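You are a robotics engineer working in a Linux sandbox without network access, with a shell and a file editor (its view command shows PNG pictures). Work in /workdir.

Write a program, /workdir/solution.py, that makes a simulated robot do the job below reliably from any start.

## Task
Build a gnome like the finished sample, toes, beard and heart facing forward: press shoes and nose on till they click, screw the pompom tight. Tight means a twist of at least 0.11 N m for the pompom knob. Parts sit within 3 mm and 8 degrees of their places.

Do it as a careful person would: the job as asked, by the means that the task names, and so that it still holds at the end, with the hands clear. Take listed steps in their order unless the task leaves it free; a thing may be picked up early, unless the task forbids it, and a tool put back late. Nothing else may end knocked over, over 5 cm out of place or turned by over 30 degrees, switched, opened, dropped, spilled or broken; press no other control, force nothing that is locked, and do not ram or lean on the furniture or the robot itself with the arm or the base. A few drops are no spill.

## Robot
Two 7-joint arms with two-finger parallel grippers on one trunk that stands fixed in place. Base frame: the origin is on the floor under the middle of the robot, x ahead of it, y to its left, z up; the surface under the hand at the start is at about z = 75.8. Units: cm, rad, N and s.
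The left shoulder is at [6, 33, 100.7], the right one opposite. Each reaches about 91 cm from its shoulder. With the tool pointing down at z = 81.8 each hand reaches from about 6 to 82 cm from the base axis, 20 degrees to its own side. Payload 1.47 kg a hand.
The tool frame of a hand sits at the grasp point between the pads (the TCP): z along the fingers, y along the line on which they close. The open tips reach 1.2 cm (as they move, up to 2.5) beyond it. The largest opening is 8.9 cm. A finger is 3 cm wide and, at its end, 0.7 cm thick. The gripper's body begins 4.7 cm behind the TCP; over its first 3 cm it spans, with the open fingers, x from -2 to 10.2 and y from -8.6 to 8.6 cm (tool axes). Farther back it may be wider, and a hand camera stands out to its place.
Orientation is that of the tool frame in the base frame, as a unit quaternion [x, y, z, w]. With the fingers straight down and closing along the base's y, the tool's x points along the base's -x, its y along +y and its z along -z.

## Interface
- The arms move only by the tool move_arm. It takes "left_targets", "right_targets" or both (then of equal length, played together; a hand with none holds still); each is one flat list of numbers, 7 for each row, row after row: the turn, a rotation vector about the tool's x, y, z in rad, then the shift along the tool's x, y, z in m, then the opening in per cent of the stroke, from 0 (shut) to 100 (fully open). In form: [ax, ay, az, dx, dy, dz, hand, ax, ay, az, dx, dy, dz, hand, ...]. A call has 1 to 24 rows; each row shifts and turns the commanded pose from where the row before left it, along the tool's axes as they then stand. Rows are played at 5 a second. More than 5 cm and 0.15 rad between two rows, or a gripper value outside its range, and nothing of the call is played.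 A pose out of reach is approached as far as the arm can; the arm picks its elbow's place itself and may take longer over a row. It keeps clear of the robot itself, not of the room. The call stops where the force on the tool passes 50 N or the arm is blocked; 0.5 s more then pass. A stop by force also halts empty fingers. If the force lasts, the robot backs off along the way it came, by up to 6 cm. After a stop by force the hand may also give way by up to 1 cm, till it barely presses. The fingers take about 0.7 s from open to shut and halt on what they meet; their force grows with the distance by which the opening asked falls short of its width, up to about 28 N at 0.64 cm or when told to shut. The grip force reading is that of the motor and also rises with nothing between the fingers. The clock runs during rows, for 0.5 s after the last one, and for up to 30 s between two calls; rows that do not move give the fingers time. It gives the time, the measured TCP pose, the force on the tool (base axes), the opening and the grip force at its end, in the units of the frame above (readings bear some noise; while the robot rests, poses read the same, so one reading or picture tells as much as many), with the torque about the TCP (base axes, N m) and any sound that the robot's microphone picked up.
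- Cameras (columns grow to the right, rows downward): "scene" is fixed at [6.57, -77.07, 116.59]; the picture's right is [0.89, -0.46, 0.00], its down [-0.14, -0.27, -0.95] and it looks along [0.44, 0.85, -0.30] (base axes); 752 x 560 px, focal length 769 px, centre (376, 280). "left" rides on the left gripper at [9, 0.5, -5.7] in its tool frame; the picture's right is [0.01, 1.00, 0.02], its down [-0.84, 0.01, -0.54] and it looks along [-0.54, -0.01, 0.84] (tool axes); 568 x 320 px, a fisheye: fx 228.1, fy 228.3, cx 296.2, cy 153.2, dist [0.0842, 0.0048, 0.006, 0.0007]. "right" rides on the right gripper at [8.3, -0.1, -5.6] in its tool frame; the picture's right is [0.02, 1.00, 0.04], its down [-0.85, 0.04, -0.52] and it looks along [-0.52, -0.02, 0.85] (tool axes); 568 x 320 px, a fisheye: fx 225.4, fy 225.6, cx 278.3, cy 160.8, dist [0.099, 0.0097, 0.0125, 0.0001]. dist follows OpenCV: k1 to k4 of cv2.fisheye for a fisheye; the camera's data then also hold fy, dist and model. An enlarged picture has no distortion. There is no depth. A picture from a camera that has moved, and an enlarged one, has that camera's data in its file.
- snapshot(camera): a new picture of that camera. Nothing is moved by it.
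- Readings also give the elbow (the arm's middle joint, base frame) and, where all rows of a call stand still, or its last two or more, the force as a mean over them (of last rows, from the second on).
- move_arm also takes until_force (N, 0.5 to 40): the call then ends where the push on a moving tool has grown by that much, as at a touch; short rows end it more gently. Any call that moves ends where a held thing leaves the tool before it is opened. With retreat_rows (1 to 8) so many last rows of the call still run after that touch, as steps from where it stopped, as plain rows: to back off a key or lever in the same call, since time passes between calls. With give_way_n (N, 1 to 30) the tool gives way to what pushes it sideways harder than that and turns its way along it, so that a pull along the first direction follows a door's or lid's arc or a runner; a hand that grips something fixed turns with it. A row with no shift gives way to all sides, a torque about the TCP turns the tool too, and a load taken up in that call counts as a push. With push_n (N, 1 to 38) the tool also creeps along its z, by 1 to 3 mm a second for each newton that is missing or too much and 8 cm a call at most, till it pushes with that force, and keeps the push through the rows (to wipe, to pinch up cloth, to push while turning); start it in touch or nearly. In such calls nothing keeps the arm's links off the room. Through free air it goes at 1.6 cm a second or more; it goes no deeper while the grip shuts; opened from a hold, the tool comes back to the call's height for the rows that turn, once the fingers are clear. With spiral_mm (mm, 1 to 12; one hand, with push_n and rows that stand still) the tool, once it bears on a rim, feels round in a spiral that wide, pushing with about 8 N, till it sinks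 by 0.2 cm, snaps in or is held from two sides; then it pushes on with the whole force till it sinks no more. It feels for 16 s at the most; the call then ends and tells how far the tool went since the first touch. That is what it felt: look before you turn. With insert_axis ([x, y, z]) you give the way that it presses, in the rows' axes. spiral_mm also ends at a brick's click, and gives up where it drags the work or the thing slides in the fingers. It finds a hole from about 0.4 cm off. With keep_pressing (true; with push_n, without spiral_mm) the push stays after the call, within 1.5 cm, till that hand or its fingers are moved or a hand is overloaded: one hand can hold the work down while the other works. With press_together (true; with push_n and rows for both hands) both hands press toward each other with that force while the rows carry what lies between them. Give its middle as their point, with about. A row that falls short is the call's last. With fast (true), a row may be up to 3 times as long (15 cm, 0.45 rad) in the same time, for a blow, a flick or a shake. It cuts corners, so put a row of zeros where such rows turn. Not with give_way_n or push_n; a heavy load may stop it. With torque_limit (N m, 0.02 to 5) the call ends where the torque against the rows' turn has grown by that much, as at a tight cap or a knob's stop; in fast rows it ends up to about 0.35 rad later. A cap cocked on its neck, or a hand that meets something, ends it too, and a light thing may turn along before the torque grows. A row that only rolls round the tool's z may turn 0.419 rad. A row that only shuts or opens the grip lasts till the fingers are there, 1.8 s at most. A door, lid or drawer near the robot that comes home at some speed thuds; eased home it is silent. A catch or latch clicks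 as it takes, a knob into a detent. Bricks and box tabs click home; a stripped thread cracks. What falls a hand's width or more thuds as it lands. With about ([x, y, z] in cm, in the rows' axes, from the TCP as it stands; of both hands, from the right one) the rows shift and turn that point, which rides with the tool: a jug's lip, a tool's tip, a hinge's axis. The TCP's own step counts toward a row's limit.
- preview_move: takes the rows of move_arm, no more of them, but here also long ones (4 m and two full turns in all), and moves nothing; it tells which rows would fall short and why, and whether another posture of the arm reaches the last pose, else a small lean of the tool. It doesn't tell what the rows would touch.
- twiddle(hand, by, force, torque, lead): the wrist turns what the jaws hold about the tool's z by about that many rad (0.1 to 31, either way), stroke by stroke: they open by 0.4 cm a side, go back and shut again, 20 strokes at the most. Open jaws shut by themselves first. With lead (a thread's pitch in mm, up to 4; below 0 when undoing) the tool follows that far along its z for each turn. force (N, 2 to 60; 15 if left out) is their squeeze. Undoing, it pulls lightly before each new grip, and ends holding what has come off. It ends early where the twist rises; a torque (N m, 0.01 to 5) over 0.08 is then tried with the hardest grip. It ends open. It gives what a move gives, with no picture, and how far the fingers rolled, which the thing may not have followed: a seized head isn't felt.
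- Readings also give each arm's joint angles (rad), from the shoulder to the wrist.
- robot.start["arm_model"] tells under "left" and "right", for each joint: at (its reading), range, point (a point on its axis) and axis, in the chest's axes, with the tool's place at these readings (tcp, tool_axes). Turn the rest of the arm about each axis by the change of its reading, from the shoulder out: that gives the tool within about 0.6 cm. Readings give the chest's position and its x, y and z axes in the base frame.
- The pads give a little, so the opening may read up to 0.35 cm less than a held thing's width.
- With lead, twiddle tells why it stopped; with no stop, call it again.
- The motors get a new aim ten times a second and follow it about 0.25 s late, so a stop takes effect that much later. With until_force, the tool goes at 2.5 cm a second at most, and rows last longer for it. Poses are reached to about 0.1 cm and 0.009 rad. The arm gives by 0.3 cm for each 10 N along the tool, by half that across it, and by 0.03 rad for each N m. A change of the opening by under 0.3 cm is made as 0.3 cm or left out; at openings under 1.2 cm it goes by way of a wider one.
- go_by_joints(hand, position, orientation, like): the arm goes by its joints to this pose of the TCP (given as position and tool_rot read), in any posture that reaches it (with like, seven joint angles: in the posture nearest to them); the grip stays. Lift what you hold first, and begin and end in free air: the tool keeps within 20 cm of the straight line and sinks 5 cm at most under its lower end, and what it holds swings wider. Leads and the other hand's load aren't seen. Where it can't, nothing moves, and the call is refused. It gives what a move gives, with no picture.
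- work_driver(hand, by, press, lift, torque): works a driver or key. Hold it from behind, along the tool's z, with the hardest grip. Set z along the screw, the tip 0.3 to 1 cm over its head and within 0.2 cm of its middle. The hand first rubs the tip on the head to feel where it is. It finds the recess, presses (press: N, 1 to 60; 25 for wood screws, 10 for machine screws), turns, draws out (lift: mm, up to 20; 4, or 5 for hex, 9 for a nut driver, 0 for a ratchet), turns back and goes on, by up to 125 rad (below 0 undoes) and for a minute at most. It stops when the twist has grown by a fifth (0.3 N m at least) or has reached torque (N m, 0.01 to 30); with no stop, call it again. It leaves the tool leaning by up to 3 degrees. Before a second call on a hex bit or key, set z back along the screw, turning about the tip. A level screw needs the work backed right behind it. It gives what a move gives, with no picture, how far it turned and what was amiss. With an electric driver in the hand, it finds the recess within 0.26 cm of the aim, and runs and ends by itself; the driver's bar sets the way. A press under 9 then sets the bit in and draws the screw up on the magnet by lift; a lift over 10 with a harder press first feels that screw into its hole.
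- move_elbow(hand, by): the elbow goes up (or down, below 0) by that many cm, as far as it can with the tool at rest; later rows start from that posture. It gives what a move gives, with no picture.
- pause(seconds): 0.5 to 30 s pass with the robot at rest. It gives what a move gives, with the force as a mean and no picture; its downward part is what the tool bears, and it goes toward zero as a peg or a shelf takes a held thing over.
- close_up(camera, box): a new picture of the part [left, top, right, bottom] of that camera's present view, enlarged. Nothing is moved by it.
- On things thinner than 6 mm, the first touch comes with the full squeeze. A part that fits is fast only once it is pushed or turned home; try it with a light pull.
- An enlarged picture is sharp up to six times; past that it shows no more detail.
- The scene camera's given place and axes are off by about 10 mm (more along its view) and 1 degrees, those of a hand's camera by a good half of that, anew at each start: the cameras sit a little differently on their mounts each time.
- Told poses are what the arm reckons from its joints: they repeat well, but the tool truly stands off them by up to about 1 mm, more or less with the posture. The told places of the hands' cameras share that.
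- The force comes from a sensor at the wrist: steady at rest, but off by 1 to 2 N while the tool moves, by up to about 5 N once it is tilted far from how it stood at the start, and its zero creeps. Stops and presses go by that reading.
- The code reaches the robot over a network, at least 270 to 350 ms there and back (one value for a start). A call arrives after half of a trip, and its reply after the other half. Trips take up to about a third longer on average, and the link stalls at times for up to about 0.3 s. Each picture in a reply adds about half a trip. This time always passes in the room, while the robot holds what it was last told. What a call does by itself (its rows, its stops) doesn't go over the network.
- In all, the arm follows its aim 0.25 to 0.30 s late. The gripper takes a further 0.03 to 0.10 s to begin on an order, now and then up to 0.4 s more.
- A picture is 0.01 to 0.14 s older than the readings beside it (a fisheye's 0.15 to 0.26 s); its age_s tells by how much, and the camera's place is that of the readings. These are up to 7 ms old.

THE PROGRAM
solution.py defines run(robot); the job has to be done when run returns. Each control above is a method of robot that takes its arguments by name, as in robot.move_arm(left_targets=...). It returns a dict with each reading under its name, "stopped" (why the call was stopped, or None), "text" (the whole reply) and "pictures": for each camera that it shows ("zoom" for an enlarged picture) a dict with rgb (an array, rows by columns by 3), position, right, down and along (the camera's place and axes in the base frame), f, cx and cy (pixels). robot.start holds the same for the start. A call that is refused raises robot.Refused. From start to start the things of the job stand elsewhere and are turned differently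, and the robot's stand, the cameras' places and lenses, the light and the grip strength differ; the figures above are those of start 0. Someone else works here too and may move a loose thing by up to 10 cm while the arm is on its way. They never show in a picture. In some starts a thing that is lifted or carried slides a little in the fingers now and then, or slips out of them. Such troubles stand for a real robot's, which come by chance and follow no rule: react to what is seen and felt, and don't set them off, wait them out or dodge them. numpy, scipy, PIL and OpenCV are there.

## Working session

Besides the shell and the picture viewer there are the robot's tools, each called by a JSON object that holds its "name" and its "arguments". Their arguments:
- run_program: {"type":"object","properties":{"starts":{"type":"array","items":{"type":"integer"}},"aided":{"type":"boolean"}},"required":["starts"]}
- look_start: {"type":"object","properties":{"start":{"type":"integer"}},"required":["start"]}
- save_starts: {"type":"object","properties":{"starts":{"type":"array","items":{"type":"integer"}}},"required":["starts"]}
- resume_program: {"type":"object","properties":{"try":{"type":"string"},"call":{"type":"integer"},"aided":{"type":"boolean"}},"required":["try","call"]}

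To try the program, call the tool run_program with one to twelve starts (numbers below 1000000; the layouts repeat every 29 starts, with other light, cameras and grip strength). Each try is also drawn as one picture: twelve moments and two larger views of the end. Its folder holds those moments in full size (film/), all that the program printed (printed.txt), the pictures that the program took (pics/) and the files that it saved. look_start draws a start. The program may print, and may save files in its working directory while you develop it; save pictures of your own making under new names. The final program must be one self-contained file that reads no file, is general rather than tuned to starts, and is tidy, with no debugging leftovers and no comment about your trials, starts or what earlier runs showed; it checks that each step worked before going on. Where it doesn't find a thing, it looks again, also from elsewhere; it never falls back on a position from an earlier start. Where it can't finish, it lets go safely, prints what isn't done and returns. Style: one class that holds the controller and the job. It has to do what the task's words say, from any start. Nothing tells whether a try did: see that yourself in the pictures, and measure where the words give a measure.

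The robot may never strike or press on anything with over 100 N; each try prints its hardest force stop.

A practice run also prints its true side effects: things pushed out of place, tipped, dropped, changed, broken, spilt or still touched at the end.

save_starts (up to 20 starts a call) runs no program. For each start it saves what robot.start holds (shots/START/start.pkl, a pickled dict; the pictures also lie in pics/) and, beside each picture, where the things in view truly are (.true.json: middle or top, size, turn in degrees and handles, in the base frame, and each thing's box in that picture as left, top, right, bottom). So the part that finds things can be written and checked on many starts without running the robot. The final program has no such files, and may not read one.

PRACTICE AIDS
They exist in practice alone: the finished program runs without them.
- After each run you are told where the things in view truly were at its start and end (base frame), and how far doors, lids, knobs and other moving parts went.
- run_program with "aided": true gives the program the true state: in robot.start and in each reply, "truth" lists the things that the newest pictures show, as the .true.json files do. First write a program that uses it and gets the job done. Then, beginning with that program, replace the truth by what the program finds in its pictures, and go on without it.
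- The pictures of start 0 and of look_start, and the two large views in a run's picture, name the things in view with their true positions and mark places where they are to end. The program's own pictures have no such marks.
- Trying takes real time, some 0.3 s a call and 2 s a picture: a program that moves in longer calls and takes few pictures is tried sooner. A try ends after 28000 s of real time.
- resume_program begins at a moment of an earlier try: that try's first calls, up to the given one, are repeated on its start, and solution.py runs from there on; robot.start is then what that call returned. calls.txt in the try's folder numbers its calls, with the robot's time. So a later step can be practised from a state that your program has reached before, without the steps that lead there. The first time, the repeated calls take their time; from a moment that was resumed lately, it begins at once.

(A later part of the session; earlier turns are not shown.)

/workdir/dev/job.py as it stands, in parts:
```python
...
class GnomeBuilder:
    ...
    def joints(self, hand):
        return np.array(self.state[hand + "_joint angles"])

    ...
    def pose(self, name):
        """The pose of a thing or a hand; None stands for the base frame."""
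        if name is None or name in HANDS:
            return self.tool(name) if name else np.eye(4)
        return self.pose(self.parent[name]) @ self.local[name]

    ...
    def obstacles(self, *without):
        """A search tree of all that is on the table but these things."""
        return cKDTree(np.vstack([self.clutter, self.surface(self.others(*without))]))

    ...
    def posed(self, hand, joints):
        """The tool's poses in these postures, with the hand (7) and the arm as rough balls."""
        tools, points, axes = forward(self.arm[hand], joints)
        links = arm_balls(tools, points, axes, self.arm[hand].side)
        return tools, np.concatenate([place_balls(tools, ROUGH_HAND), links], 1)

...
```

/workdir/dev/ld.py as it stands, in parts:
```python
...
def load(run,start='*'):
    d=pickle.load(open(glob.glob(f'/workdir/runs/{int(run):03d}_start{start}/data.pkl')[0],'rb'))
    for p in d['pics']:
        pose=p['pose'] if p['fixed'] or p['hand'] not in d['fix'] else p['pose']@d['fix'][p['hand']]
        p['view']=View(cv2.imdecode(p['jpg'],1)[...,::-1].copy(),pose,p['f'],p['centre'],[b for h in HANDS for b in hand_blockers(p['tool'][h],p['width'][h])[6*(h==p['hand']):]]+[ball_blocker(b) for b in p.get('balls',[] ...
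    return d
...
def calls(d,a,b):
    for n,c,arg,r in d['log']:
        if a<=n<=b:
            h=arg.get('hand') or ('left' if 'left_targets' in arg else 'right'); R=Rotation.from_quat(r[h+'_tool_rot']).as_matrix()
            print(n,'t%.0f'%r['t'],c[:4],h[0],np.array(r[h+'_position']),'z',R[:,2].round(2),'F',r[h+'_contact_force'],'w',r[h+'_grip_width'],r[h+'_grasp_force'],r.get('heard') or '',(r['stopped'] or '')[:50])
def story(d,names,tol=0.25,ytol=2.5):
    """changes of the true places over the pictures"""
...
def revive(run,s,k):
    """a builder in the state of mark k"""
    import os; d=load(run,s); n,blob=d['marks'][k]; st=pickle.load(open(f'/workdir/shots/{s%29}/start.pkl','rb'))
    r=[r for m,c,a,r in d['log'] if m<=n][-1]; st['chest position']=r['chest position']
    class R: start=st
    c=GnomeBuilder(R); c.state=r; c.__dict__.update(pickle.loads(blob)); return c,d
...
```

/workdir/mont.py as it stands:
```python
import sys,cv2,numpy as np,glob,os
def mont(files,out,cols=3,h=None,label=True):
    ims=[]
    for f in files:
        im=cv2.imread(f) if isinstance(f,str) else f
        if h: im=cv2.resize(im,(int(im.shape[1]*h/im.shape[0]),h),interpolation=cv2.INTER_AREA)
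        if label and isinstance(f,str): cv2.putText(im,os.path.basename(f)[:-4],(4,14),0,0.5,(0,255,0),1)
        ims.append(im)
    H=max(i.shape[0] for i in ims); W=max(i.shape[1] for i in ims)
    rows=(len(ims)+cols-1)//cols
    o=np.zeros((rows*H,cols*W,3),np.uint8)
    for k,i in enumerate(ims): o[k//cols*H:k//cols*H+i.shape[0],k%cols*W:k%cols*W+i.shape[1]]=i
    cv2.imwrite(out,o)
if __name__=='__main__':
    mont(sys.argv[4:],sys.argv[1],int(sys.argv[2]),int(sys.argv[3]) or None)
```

{"name": "run_program", "arguments": {"starts": [505,507,508], "aided": true}}

```text
start 505: the program ran to its end; ended at 889 s after 528 calls; force stops 0; side effects: gnome nose on the floor; gnome beard is still touched; picture: runs/053_start505/film.png
truly, at the start (base frame, cm): log slice base middle [56.0, -4.2, 86.2], turned 98.0 degrees; gnome body middle [54.3, -33.4, 78.8], turned 150.0 degrees; gnome beard middle [52.1, 18.4, 81.4], turned -64.0 degrees; gnome hat middle [64.8, -39.0, 79.9], turned -8.0 degrees; heart pick middle [43.7, 14.9, 76.1], turned -5.0 degrees; gnome shoe middle [40.9, 0.7, 76.6], turned 13.0 degrees; gnome shoe middle [58.7, -18.2, 76.6], turned -95.0 degrees; gnome nose middle [37.8, 11.1, 76.5], turned -102.0 degrees; pompom knob middle [52.8, -15.6, 76.9], turned -30.0 degrees; sample sign middle [37.1, 27.8, 77.5], turned -58.0 degrees; finished sample gnome middle [47.3, 32.5, 87.0], turned -74.0 degrees; drying stand middle [53.3, 16.2, 79.6], turned -64.0 degrees; pliers middle [63.4, 22.0, 76.6], turned 103.0 degrees; loose rose head middle [73.2, -22.8, 77.7], turned -70.0 degrees
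truly, at the end (base frame, cm): log slice base middle [56.0, -4.1, 86.2], turned 99.0 degrees; gnome body middle [55.8, -4.1, 81.0], turned -138.0 degrees; gnome beard middle [51.2, 18.0, 90.2], turned -65.0 degrees; gnome hat middle [64.8, -39.0, 79.9], turned -8.0 degrees; heart pick middle [43.7, 14.9, 76.1], turned -5.0 degrees; gnome shoe middle [61.4, -5.3, 78.8], turned 99.0 degrees; gnome shoe middle [60.8, -1.4, 78.8], turned 98.0 degrees; gnome nose middle [-24.0, 46.0, 0.6], turned 124.0 degrees; pompom knob middle [52.8, -15.6, 76.9], turned -30.0 degrees; drying stand middle [53.3, 16.2, 79.6], turned -64.0 degrees; finished sample gnome middle [47.3, 32.5, 87.0], turned -74.0 degrees; pliers middle [63.4, 22.0, 76.6], turned 103.0 degrees; sample sign middle [37.1, 27.8, 77.5], turned -58.0 degrees; hot glue stick middle [71.2, 11.7, 76.3], turned 111.0 degrees; round pin dish middle [71.6, 30.1, 76.6], turned 149.0 degrees; small wooden heart middle [68.6, -4.2, 76.4], turned 49.0 degrees
truly, parts that move: heat tool switch slides from 0 (shut) to 13 (open) mm: 0 at the start, 0 to 0 on the way, 0 at the end
shoe2: the shoe slipped out
nose: the nose slipped out
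on the floor

start 507: the program ran to its end; ended at 2203 s after 1403 calls; force stops 0; side effects: none; picture: runs/053_start507/film.png
truly, at the start (base frame, cm): log slice base middle [46.1, -14.2, 86.6], turned -106.0 degrees; gnome body middle [36.4, -42.4, 79.1], turned -87.0 degrees; gnome beard middle [55.4, 9.1, 81.8], turned -77.0 degrees; gnome hat middle [43.9, -26.9, 80.3], turned 168.0 degrees; heart pick middle [46.0, 1.3, 76.4], turned 43.0 degrees; gnome shoe middle [37.6, -6.2, 76.9], turned 137.0 degrees; gnome shoe middle [45.1, 13.2, 76.9], turned -95.0 degrees; gnome nose middle [35.0, -11.5, 76.9], turned 7.0 degrees; pompom knob middle [37.7, -23.9, 77.2], turned -153.0 degrees; sample sign middle [44.5, 24.9, 77.8], turned -70.0 degrees; loose rose head middle [57.6, -39.4, 78.0], turned 54.0 degrees; loose rose head middle [65.3, -30.6, 78.0], turned -122.0 degrees; small wooden heart middle [67.5, -14.9, 76.7], turned 44.0 degrees; finished sample gnome middle [57.0, 25.4, 87.4], turned -115.0 degrees; hot glue stick middle [68.6, -9.3, 76.7], turned 83.0 degrees; drying stand middle [56.0, 6.7, 79.9], turned -77.0 degrees
truly, at the end (base frame, cm): log slice base middle [49.1, -17.0, 86.6], turned -105.0 degrees; gnome body middle [49.3, -17.0, 81.3], turned -150.0 degrees; gnome beard middle [48.7, -16.8, 83.8], turned -104.0 degrees; gnome hat middle [49.2, -17.1, 91.6], turned -162.0 degrees; heart pick middle [46.8, -22.1, 82.4], turned 75.0 degrees; gnome shoe middle [44.7, -13.7, 79.1], turned -106.0 degrees; gnome shoe middle [43.6, -17.6, 79.1], turned -105.0 degrees; gnome nose middle [45.3, -16.0, 86.1], turned -104.0 degrees; pompom knob middle [49.2, -17.0, 97.4], turned -15.0 degrees; sample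 sign middle [44.5, 24.9, 77.8], turned -70.0 degrees; spare floral wire middle [47.6, -58.9, 76.1]; loose rose head middle [57.6, -39.4, 78.0], turned 54.0 degrees; finished sample gnome middle [57.0, 25.4, 87.4], turned -115.0 degrees
truly, parts that move: heat tool switch slides from 0 (shut) to 13 (open) mm: -0 at the start, -0 to -0 on the way, -0 at the end
shoe1: the base is not where it was
body: the body slipped out
body: the body slipped out
heart: something is in the right hand's way
the gnome is built

start 508: the program ran to its end; ended at 2509 s after 1449 calls; force stops 0; side effects: none; picture: runs/053_start508/film.png
truly, at the start (base frame, cm): log slice base middle [57.3, -0.9, 87.3], turned 124.0 degrees; gnome body middle [61.4, -23.1, 79.9], turned 34.0 degrees; gnome beard middle [59.0, 19.2, 82.5], turned -73.0 degrees; gnome hat middle [51.7, -24.3, 81.0], turned 176.0 degrees; heart pick middle [46.0, -4.6, 77.2], turned -5.0 degrees; gnome shoe middle [45.0, 20.8, 77.6], turned -23.0 degrees; gnome shoe middle [60.0, -15.8, 77.6], turned 149.0 degrees; gnome nose middle [46.1, 4.5, 77.6], turned 159.0 degrees; pompom knob middle [50.7, 14.6, 77.9], turned 35.0 degrees; finished sample gnome middle [52.1, 34.8, 88.1], turned -69.0 degrees; sample sign middle [40.6, 31.7, 78.6], turned -76.0 degrees; drying stand middle [59.8, 16.8, 80.7], turned -73.0 degrees; pliers middle [69.5, 29.0, 77.6], turned 114.0 degrees; hot glue stick middle [75.7, 17.8, 77.4], turned 91.0 degrees
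truly, at the end (base frame, cm): log slice base middle [57.9, -0.9, 87.3], turned 131.0 degrees; gnome body middle [57.9, -1.0, 82.1], turned 96.0 degrees; gnome beard middle [58.3, -0.6, 84.5], turned 130.0 degrees; gnome hat middle [57.9, -1.0, 92.4], turned 127.0 degrees; heart pick middle [55.2, 3.9, 83.1], turned 138.0 degrees; gnome shoe middle [63.1, 0.8, 79.8], turned 130.0 degrees; gnome shoe middle [60.5, 3.9, 79.8], turned 131.0 degrees; gnome nose middle [61.0, 1.6, 86.9], turned -50.0 degrees; pompom knob middle [57.8, -1.0, 98.1], turned -3.0 degrees; sample sign middle [40.6, 31.7, 78.6], turned -76.0 degrees; finished sample gnome middle [52.1, 34.8, 88.1], turned -69.0 degrees; heat tool switch middle [49.5, 59.7, 82.1], slid to 0.0 (shut 0.0, open 1.3); craft heat tool middle [49.1, 56.8, 79.3], turned -98.0 degrees
truly, parts that move: heat tool switch slides from 0 (shut) to 13 (open) mm: 0 at the start, 0 to 0 on the way, 0 at the end
nose: missed the nose
heart: the heart slipped out
pompom: the body is not where it was
body: the body is not where it was
body: the body is not where it was
too many surveys
```

```bash
cd /workdir/dev; cp old/final_b.py ../solution.py; grep -B7 -A2 "!! the nose slipped" ../runs/053_start505/log.txt | cut -c1-170; echo; grep -B12 "!! something" ../runs/053_start507/log.txt | cut -c1-190; echo; grep " body base\|==\|!!" ../runs/053_start508/log.txt | cut -c1-170 | tail -22; python - <<'EOF'
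exec(open('ld.py').read())
d=load(53,505); n=[n for n,c,a,r in d['log'] if 'held thing' in str(r['stopped'])][-1]; calls(d,n-4,n+3)
EOF
```

```text
#495 t837   fit53 hat None [ 64.75 -38.94  75.58] 0.0 d [0. 0. 0.] [-0. -0. -0.] sup 0.00 len 0 err [-0.1  0.1  0.1]
#499 t844   fit54 beard right [ 53.37 -27.82  83.  ] 89.6 d [-0.01  0.02 -0.02] [ 0.  -0.2 -0.1] sup 0.92 len 19 err [ 0.1 -0.   0. ] -0
#505 t852   feed 0.11:-0 0.32:0 0.46:-0 0.69:-0 0.72:3 h -6.34
#513 t864   fit55 nose None [37.78 11.06 75.59] 150.0 d [-0.07 -0.02 -0.03] [ 0. -0.  0.] sup 1.00 len 14 err [-0.  -0.   0.1]
#518 t872   grip l [37.81 11.13 78.35] F [-0.5, -0.3, 0.1] tw 0.01 w 2.13 G 28.1 tilt -0
#519 t872   fit56 nose left [37.81 11.09 75.57] 150.7 d [-0.02 -0.05 -0.02] [-0.   0.   0.7] sup 0.98 len 5 err [ 0.  -0.   0.1]
#520 t875    move l [37.79 11.13 81.98] F [-0.2, 0.0, -0.4] tw -0.00 w 0.0 heard: thud, thud stopped in row 4 (left hand): the held thing left the tool; the commanded pos
#520 t875 !! the nose slipped out
#524 t882 -- set down beard
#528 t888 end

#838 t1335   fit98 shoe1 base [ 44.11 -17.84  78.07] 164.5 d [-0.    0.01 -0.01] [-0.   0.  -0.1] sup 0.90 len 27 err [-0.  -0.1  0. ] -0
#838 t1335   fit99 shoe2 base [ 45.18 -13.98  78.08] 163.7 d [0.01 0.01 0.01] [-0.   0.  -0.3] sup 0.93 len 26 err [0.1 0.  0. ] -0
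#838 t1335 == heart
#849 t1353   fit100 heart None [42.    5.51 76.41] 30.4 d [-0.04  0.09 -0.02] [0.  0.1 0.2] sup 0.95 len 32 err [ 0.1 -0.1 -0. ] 77
#851 t1358    move r [47.47  0.54 79.95] F [0.6, -0.4, -0.4] tw 0.03 w 2.39 the right forearm leant on something, up to 19 N
#852 t1359    move r [47.57  0.52 79.9 ] F [0.7, -0.3, -0.3] tw 0.02 w 2.39 the right forearm leant on something, up to 39 N hardest press of base, trunk or arm so far: 39 N
#853 t1361    move r [47.55  0.54 79.91] F [0.4, -0.2, -0.4] tw 0.02 w 2.39 the right forearm leant on something, up to 56 N hardest press of base, trunk or arm so far: 56 N stopped in row 1
#854 t1362    move r [47.38  0.58 79.91] F [0.6, -0.3, -0.2] tw 0.02 w 2.39 the right forearm leant on something, up to 22 N hardest press of base, trunk or arm so far: 56 N
#855 t1363    move r [47.64  0.68 79.87] F [0.6, -0.5, 0.1] tw 0.03 w 2.39 the right forearm leant on something, up to 28 N hardest press of base, trunk or arm so far: 56 N
#856 t1364    move r [47.69  0.73 79.96] F [0.5, -0.4, -0.5] tw 0.02 w 2.39 the right forearm leant on something, up to 53 N hardest press of base, trunk or arm so far: 56 N stopped in row 2
#857 t1366    move r [47.54  0.75 79.91] F [0.6, -0.3, -0.4] tw 0.03 w 2.39 the right forearm leant on something, up to 29 N hardest press of base, trunk or arm so far: 56 N
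#858 t1368    move r [47.63  0.77 79.86] F [0.7, -0.4, 0.1] tw 0.02 w 2.39 the right forearm leant on something, up to 53 N hardest press of base, trunk or arm so far: 56 N stopped in row 2 
#858 t1368 !! something is in the right hand's way

#505 t849 == nose
#646 t1088 == beard
#714 t1203   fit77 body base [57.51 -0.9  78.66] -53.8 d [ 0.    0.02 -0.06] [ 0. -0.  0.] sup 0.77 len 17 err [ 0.1  0.  -0.1]
#714 t1203 == heart
#736 t1249 !! the heart slipped out
#819 t1377 == heart
#899 t1526   fit97 body base [57.53 -0.93 78.64] -53.8 d [-0.01  0.05 -0.05] [0. 0. 0.] sup 0.69 len 16 err [ 0.1 -0.  -0.2]
#899 t1526 == hat
#958 t1644   fit112 body base [57.57 -0.97 78.62] -52.9 d [ 0.    0.06 -0.11] [0. 0. 0.] sup 0.64 len 16 err [ 0.1 -0.1 -0.2]
#958 t1644 == pompom
#1221 t2068   fit127 body base [58.01 -0.92 78.59] -48.1 d [-0.    0.18 -0.14] [ 0.  0. -0.] sup 0.47 len 10 err [ 0.2 -0.  -0.2]
#1221 t2068 !! the body is not where it was
#1298 t2198   fit130 body base [57.85 -0.94 78.79] -48.1 d [-0.04  0.03 -0.06] [-0.  0. -0.] sup 0.75 len 19 err [ 0.1 -0.  -0. ]
#1298 t2198 == body
#1308 t2245   fit131 body base [57.84 -0.99 78.67] 41.9 d [-0.04 -0.03 -0.12] [-0. -0.  0.] sup 0.89 len 43 err [ 0.  -0.1 -0.1]
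#1335 t2290   fit135 body base [58.04 -0.95 78.57] 41.6 d [ 0.15  0.   -0.12] [ 0. -0. -0.] sup 0.43 len 10 err [ 0.1  0.1 -0.2]
#1335 t2290 !! the body is not where it was
#1412 t2416   fit138 body base [57.89 -0.99 78.82] 41.4 d [ 0.04 -0.01 -0.02] [ 0. -0. -0.] sup 0.59 len 21 err [0. 0. 0.]
#1412 t2416 == body
#1423 t2464   fit139 body base [57.93 -0.95 78.66] 41.4 d [ 0.05 -0.   -0.16] [-0. -0.  0.] sup 0.90 len 43 err [ 0.   0.1 -0.1]
#1449 t2509   fit143 body base [58.11 -0.95 78.62] 41.3 d [ 0.21  0.02 -0.12] [ 0. -0.  0.] sup 0.47 len 10 err [ 0.2  0.1 -0.2]
#1449 t2509 !! the body is not where it was
516 t869 move l [37.75 11.05 78.31] z [-0. -0. -1.] F [-0.5, 0.0, -0.1] w 4.03 0.0  
517 t871 move l [37.77 11.03 78.35] z [-0. -0. -1.] F [-0.4, 0.0, -0.1] w 4.03 0.0  
518 t872 move l [37.81 11.13 78.35] z [-0. -0. -1.] F [-0.5, -0.3, 0.1] w 2.13 28.1  
520 t875 move l [37.79 11.13 81.98] z [-0. -0. -1.] F [-0.2, 0.0, -0.4] w 0.0 20.0 thud, thud stopped in row 4 (left hand): the held thing left 
521 t876 move l [37.76 11.11 85.45] z [ 0. -0. -1.] F [-0.4, -0.2, -0.5] w 0.0 19.7  
522 t878 go_b l [41.45 29.94 99.24] z [ 0.  0. -1.] F [-0.2, -0.2, -0.6] w 0.0 20.0  
523 t880 go_b l [ 30.03  44.   111.53] z [ 0. -0. -1.] F [-0.2, 0.1, -0.3] w 0.0 19.7  
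```

```bash
cd /workdir/dev
grep -c "leant on" ../runs/*/log.txt | grep -v ":0"; grep -n -A14 "^def arm_balls" core.py vis.py | cut -d- -f3-; grep -n -A22 "^def posture_for" core.py; grep -n -A8 "^def comfort" core.py; python - <<'EOF'
exec(open('ld.py').read())
d=load(53,507); k=[i for i,m in enumerate(d['marks']) if m[0]==838][0]
c,d=revive(53,507,k); calls(d,839,853)
r=[r for n,_,_,r in d['log'] if n==853][0]; c.state=r; print(r['text']); 
B=c.posed('right',c.joints('right'))[1][0]; print(c.table); print(np.c_[B,B[:,2]-B[:,3]-c.table][7:])
EOF
```

```text
../runs/053_start507/log.txt:10
core.py:142:def arm_balls(tool, points, axes, side):
    """The arm's links as balls (x, y, z, radius), the wrist's first."""
    flange = [tool[:, :3, 3] - back * tool[:, :3, 2] for back in (17.5, 21, 24.7, 27)]
    centres = flange + [(flange[2] + points[:, 5]) / 2] + [points[:, 5] + side * k * axes[:, 4] for k in range(0, 31, 5)]
    centres += [points[:, 3], (points[:, 3] + points[:, 1]) / 2, points[:, 1], points[:, 1] - 11 * UP, points[:, 1] - 22 * UP]
    radii = [4.6, 4.3, 4.3, 4.3, 5.5] + [6] * 7 + [8] * 5
    return np.concatenate([np.stack(centres, 1), np.tile(radii, (len(tool), 1))[..., None]], 2)

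def ball_gap(first, second):
    """The least gap between each set of balls in `first` and the balls in `second`."""
    gap = np.linalg.norm(first[:, :, None, :3] - second[..., None, :, :3], axis=-1)
    return (gap - first[:, :, None, 3] - second[..., None, :, 3]).min((1, 2), initial=99)

# ---- the cameras

116:def posture_for(arm, goals):
117-    """Elbow-up joint angles for each tool pose, and whether they reach it."""
118-    wrist = goals[:, :3, 3] - 24.7 * goals[:, :3, 2] - arm.points[0]
119-    joints = np.tile([0.0, 0.0, 0.0, 1.7, 0.0, 1.2, 0.0], (len(goals), 1))
120-    joints[:, 0] = -arm.side * np.arctan2(wrist[:, 1], wrist[:, 0])
121-    twist = forward(arm, joints)[0][:, :3, :3].transpose(0, 2, 1) @ goals[:, :3, :3]
122-    joints[:, 6] = -arm.side * np.arctan2(twist[:, 1, 0] - twist[:, 0, 1], twist[:, 0, 0] + twist[:, 1, 1])
123-    endless = arm._replace(low=np.r_[arm.low[:6], -99], high=np.r_[arm.high[:6], 99])
124-    joints = solve_joints(endless, goals, joints, 14, 0.5)[0]
125-    joints[:, 6] = (joints[:, 6] + np.pi) % (2 * np.pi) - np.pi
126-    return solve_joints(arm, goals, joints, 22, 0.6)
127-
128-def fingertip(opening):
129-    """How far the fingertips reach beyond the TCP at this opening."""
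130-    return np.sqrt(5.5 ** 2 - (opening / 2 - 0.894) ** 2) - 3.0
131-
132-def hand_boxes(opening):
133-    """The hand as rounded boxes in the tool frame: centre, half sizes, radius."""
134-    tip, y = fingertip(opening), opening / 2
135-    boxes = [(0, 0, -7, 1.4, 4.4, 1.5, 0.8), (0, 0, -10.5, 1.9, 4.2, 1.5, 1), (0, 0, -14, 1.7, 3, 1.5, 2),
136-             (-4.4, 0, -10, 1.25, 1.4, 2, 0), (9.2, 0, -8.2, 0.2, 0.4, 0.2, 1.6), (6, 0, -10.7, 2, 0.3, 1, 0.5)]
137-    for side in (-1, 1):
138-        boxes += [(0, side * (y + 0.33), tip - 1.9, 1.5, 0.33, 1.9, 0), (0, side * (y + 0.9), tip - 2.9, 0.85, 0.4, 2, 0),
112:def comfort(arm, joints):
113-    """How far a posture is from joint limits and from the stretched arm, in rad."""
114-    return np.minimum(np.minimum(joints - arm.low, arm.high - joints).min(-1), joints[..., 3] - 0.4)
115-
116-def posture_for(arm, goals):
117-    """Elbow-up joint angles for each tool pose, and whether they reach it."""
118-    wrist = goals[:, :3, 3] - 24.7 * goals[:, :3, 2] - arm.points[0]
119-    joints = np.tile([0.0, 0.0, 0.0, 1.7, 0.0, 1.2, 0.0], (len(goals), 1))
120-    joints[:, 0] = -arm.side * np.arctan2(wrist[:, 1], wrist[:, 0])
839 t1338 move r [ 30.   -43.99 111.9 ] z [ 0. -0. -1.] F [0.8, 0.0, -0.1] w 2.39 0.0  
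840 t1340 go_b r [ 33.44 -38.16 108.76] z [-0.08  0.09 -0.99] F [0.5, 0.1, -0.2] w 2.39 0.2  
841 t1342 go_b r [ 35.21 -31.67 105.67] z [-0.17  0.16 -0.97] F [0.6, -0.3, -0.3] w 2.39 0.1  
842 t1344 go_b r [ 41.97 -20.32 102.41] z [-0.21  0.27 -0.94] F [0.7, -0.2, -0.4] w 2.39 0.0  
843 t1346 go_b r [44.34 -6.79 97.67] z [-0.28  0.36 -0.89] F [0.4, -0.2, -0.5] w 2.39 0.1  
844 t1348 go_b r [47.77 -0.24 85.76] z [-0.42  0.4  -0.81] F [0.9, -0.3, -0.3] w 2.39 0.1  
845 t1350 move r [45.51 -2.29 85.89] z [-0.42  0.4  -0.81] F [0.4, -0.3, -0.7] w 2.39 0.0  
847 t1352 move r [49.86  1.86 85.68] z [-0.42  0.4  -0.81] F [0.8, -0.3, -0.3] w 2.39 0.0  
849 t1353 move r [47.71 -0.28 85.77] z [-0.41  0.41 -0.81] F [0.4, -0.1, -0.1] w 2.39 0.1  
850 t1354 move r [47.65 -0.34 85.77] z [-0.42  0.41 -0.81] F [0.5, -0.1, -0.5] w 2.39 0.1  
851 t1358 move r [47.47  0.54 79.95] z [-0.4   0.41 -0.82] F [0.6, -0.4, -0.4] w 2.39 0.0  
852 t1359 move r [47.57  0.52 79.9 ] z [-0.39  0.41 -0.82] F [0.7, -0.3, -0.3] w 2.39 0.1  
853 t1361 move r [47.55  0.54 79.91] z [-0.4   0.41 -0.82] F [0.4, -0.2, -0.4] w 2.39 0.1  stopped in row 1 (right hand): the arm was blockedTraceback (most recent call last):
  File "<stdin>", line 4, in <module>
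KeyError: 'text'
```

```bash
cd /workdir/dev; cat > t_lean.py <<'EOF'
exec(open('ld.py').read())
d=load(53,507); k=[i for i,m in enumerate(d['marks']) if m[0]==838][0]
c,d=revive(53,507,k)
r=[r for n,_,_,r in d['log'] if n==853][0]; c.state=r; print(c.joints('right'),r['right_elbow'])
B=c.posed('right',c.joints('right'))[1][0]; print(c.table, c.pose('base')[:3,3]); tree=c.obstacles(); dist,idx=tree.query(B[:,:3])
print(np.c_[B,B[:,2]-B[:,3]-c.table,dist-B[:,3],tree.data[idx]][7:22])
story(d,['base'],0.3,2)
EOF
python t_lean.py; grep "leant" ../runs/053_start507/log.txt | cut -c1-120 | tail -3; cat > t_j.py <<'EOF'
import re,sys
for l in open(sys.argv[1]): pass
EOF
rm t_j.py; grep -v "move_arm$\|close_up$\|go_by_joints$" ../runs/052_start507/calls.txt | head
```

```text
[ 0.36  0.58  0.13  1.81  0.6   1.04 -2.23] [24.83, -25.19, 122.4]
75.88251677944909 [ 49.08 -17.14  75.87]
[[ 54.47  -6.63  94.34   4.6   13.85   6.82  49.43 -16.86  93.82]
 [ 55.85  -8.07  97.21   4.3   17.03   6.64  49.44 -16.85  96.07]
 [ 57.3   -9.58 100.26   4.3   20.08   6.9   49.49 -16.98  97.12]
 [ 58.21 -10.53 102.15   4.3   21.97   7.65  49.49 -16.98  97.12]
 [ 53.8  -10.22 101.6    5.5   20.22   3.66  49.09 -16.77  97.27]
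 [ 50.31 -10.86 102.94   6.    21.06   2.28  49.09 -16.77  97.27]
 [ 47.35 -12.64 106.56   6.    24.67   4.31  49.09 -16.77  97.27]
 [ 44.39 -14.41 110.17   6.    28.29   7.93  49.09 -16.77  97.27]
 [ 41.43 -16.19 113.79   6.    31.91  12.22  48.74 -16.97  97.13]
 [ 38.47 -17.97 117.41   6.    35.53  16.76  48.74 -16.97  97.13]
 [ 35.51 -19.74 121.03   6.    39.14  21.46  48.74 -16.97  97.13]
 [ 32.55 -21.52 124.64   6.    42.76  26.25  48.74 -16.97  97.13]
 [ 24.84 -25.22 122.39   8.    38.51  27.74  48.74 -16.97  97.13]
 [ 15.42 -29.1  111.55   8.    27.66  30.28  48.74 -16.97  97.13]
 [  6.   -32.99 100.7    8.    16.82  31.11  36.57 -24.41  77.86]]
#15  base[46.1, -14.2, 86.6] -106
#106  base[48.8, -17.0, 86.6] -106
#1118  base[49.1, -17.0, 86.6] -105
#858 t1368    move r [47.63  0.77 79.86] F [0.7, -0.4, 0.1] tw 0.02 w 2.39 the right forearm leant on something, up to 5
#859 t1368    move l [ 30.01  43.99 111.93] F [0.4, 1.5, 0.5] tw -0.04 w 6.4 the right forearm leant on something, up to
#860 t1370    move r [47.53 -0.33 85.67] F [0.5, -0.2, -0.5] tw 0.02 w 2.39 the right forearm leant on something, up to 
```

```bash
cd /workdir; wc -l solution.py dev/*.py | tail -60
```

```text
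    31 dev/e5.py
   222 dev/e6.py
    48 dev/e7.py
    17 dev/e8.py
    71 dev/e9.py
     4 dev/ed.py
    42 dev/final.py
   157 dev/geo.py
  1175 dev/job.py
    87 dev/ld.py
    16 dev/mini.py
    12 dev/mkreplay.py
    16 dev/mkres.py
    72 dev/mock.py
     3 dev/run.py
     5 dev/rundev.py
    16 dev/st.py
     1 dev/stop.py
     9 dev/t_340.py
     6 dev/t_425.py
     7 dev/t_447.py
    15 dev/t_carve.py
    23 dev/t_col.py
    22 dev/t_det.py
     6 dev/t_dev.py
     8 dev/t_dev2.py
    10 dev/t_h2.py
    23 dev/t_h3.py
    11 dev/t_h434.py
    16 dev/t_heart.py
    18 dev/t_hole.py
    17 dev/t_hop.py
    27 dev/t_id.py
     7 dev/t_lean.py
    36 dev/t_meet.py
    10 dev/t_mk.py
     5 dev/t_n.py
    17 dev/t_plan.py
    17 dev/t_pom.py
    15 dev/t_refit.py
     6 dev/t_refit2.py
    25 dev/t_right.py
    11 dev/t_route.py
     3 dev/t_s.py
    12 dev/t_scr.py
    24 dev/t_scr2.py
    38 dev/t_shape.py
    13 dev/t_shape2.py
    25 dev/t_sup.py
    22 dev/t_sup2.py
    14 dev/t_unused.py
   191 dev/vis.py
    38 dev/x1.py
    38 dev/x2.py
    19 dev/x3.py
     5 dev/x4.py
     4 dev/x5.py
     7 dev/x6.py
     5 dev/x_common.py
  6723 total
```

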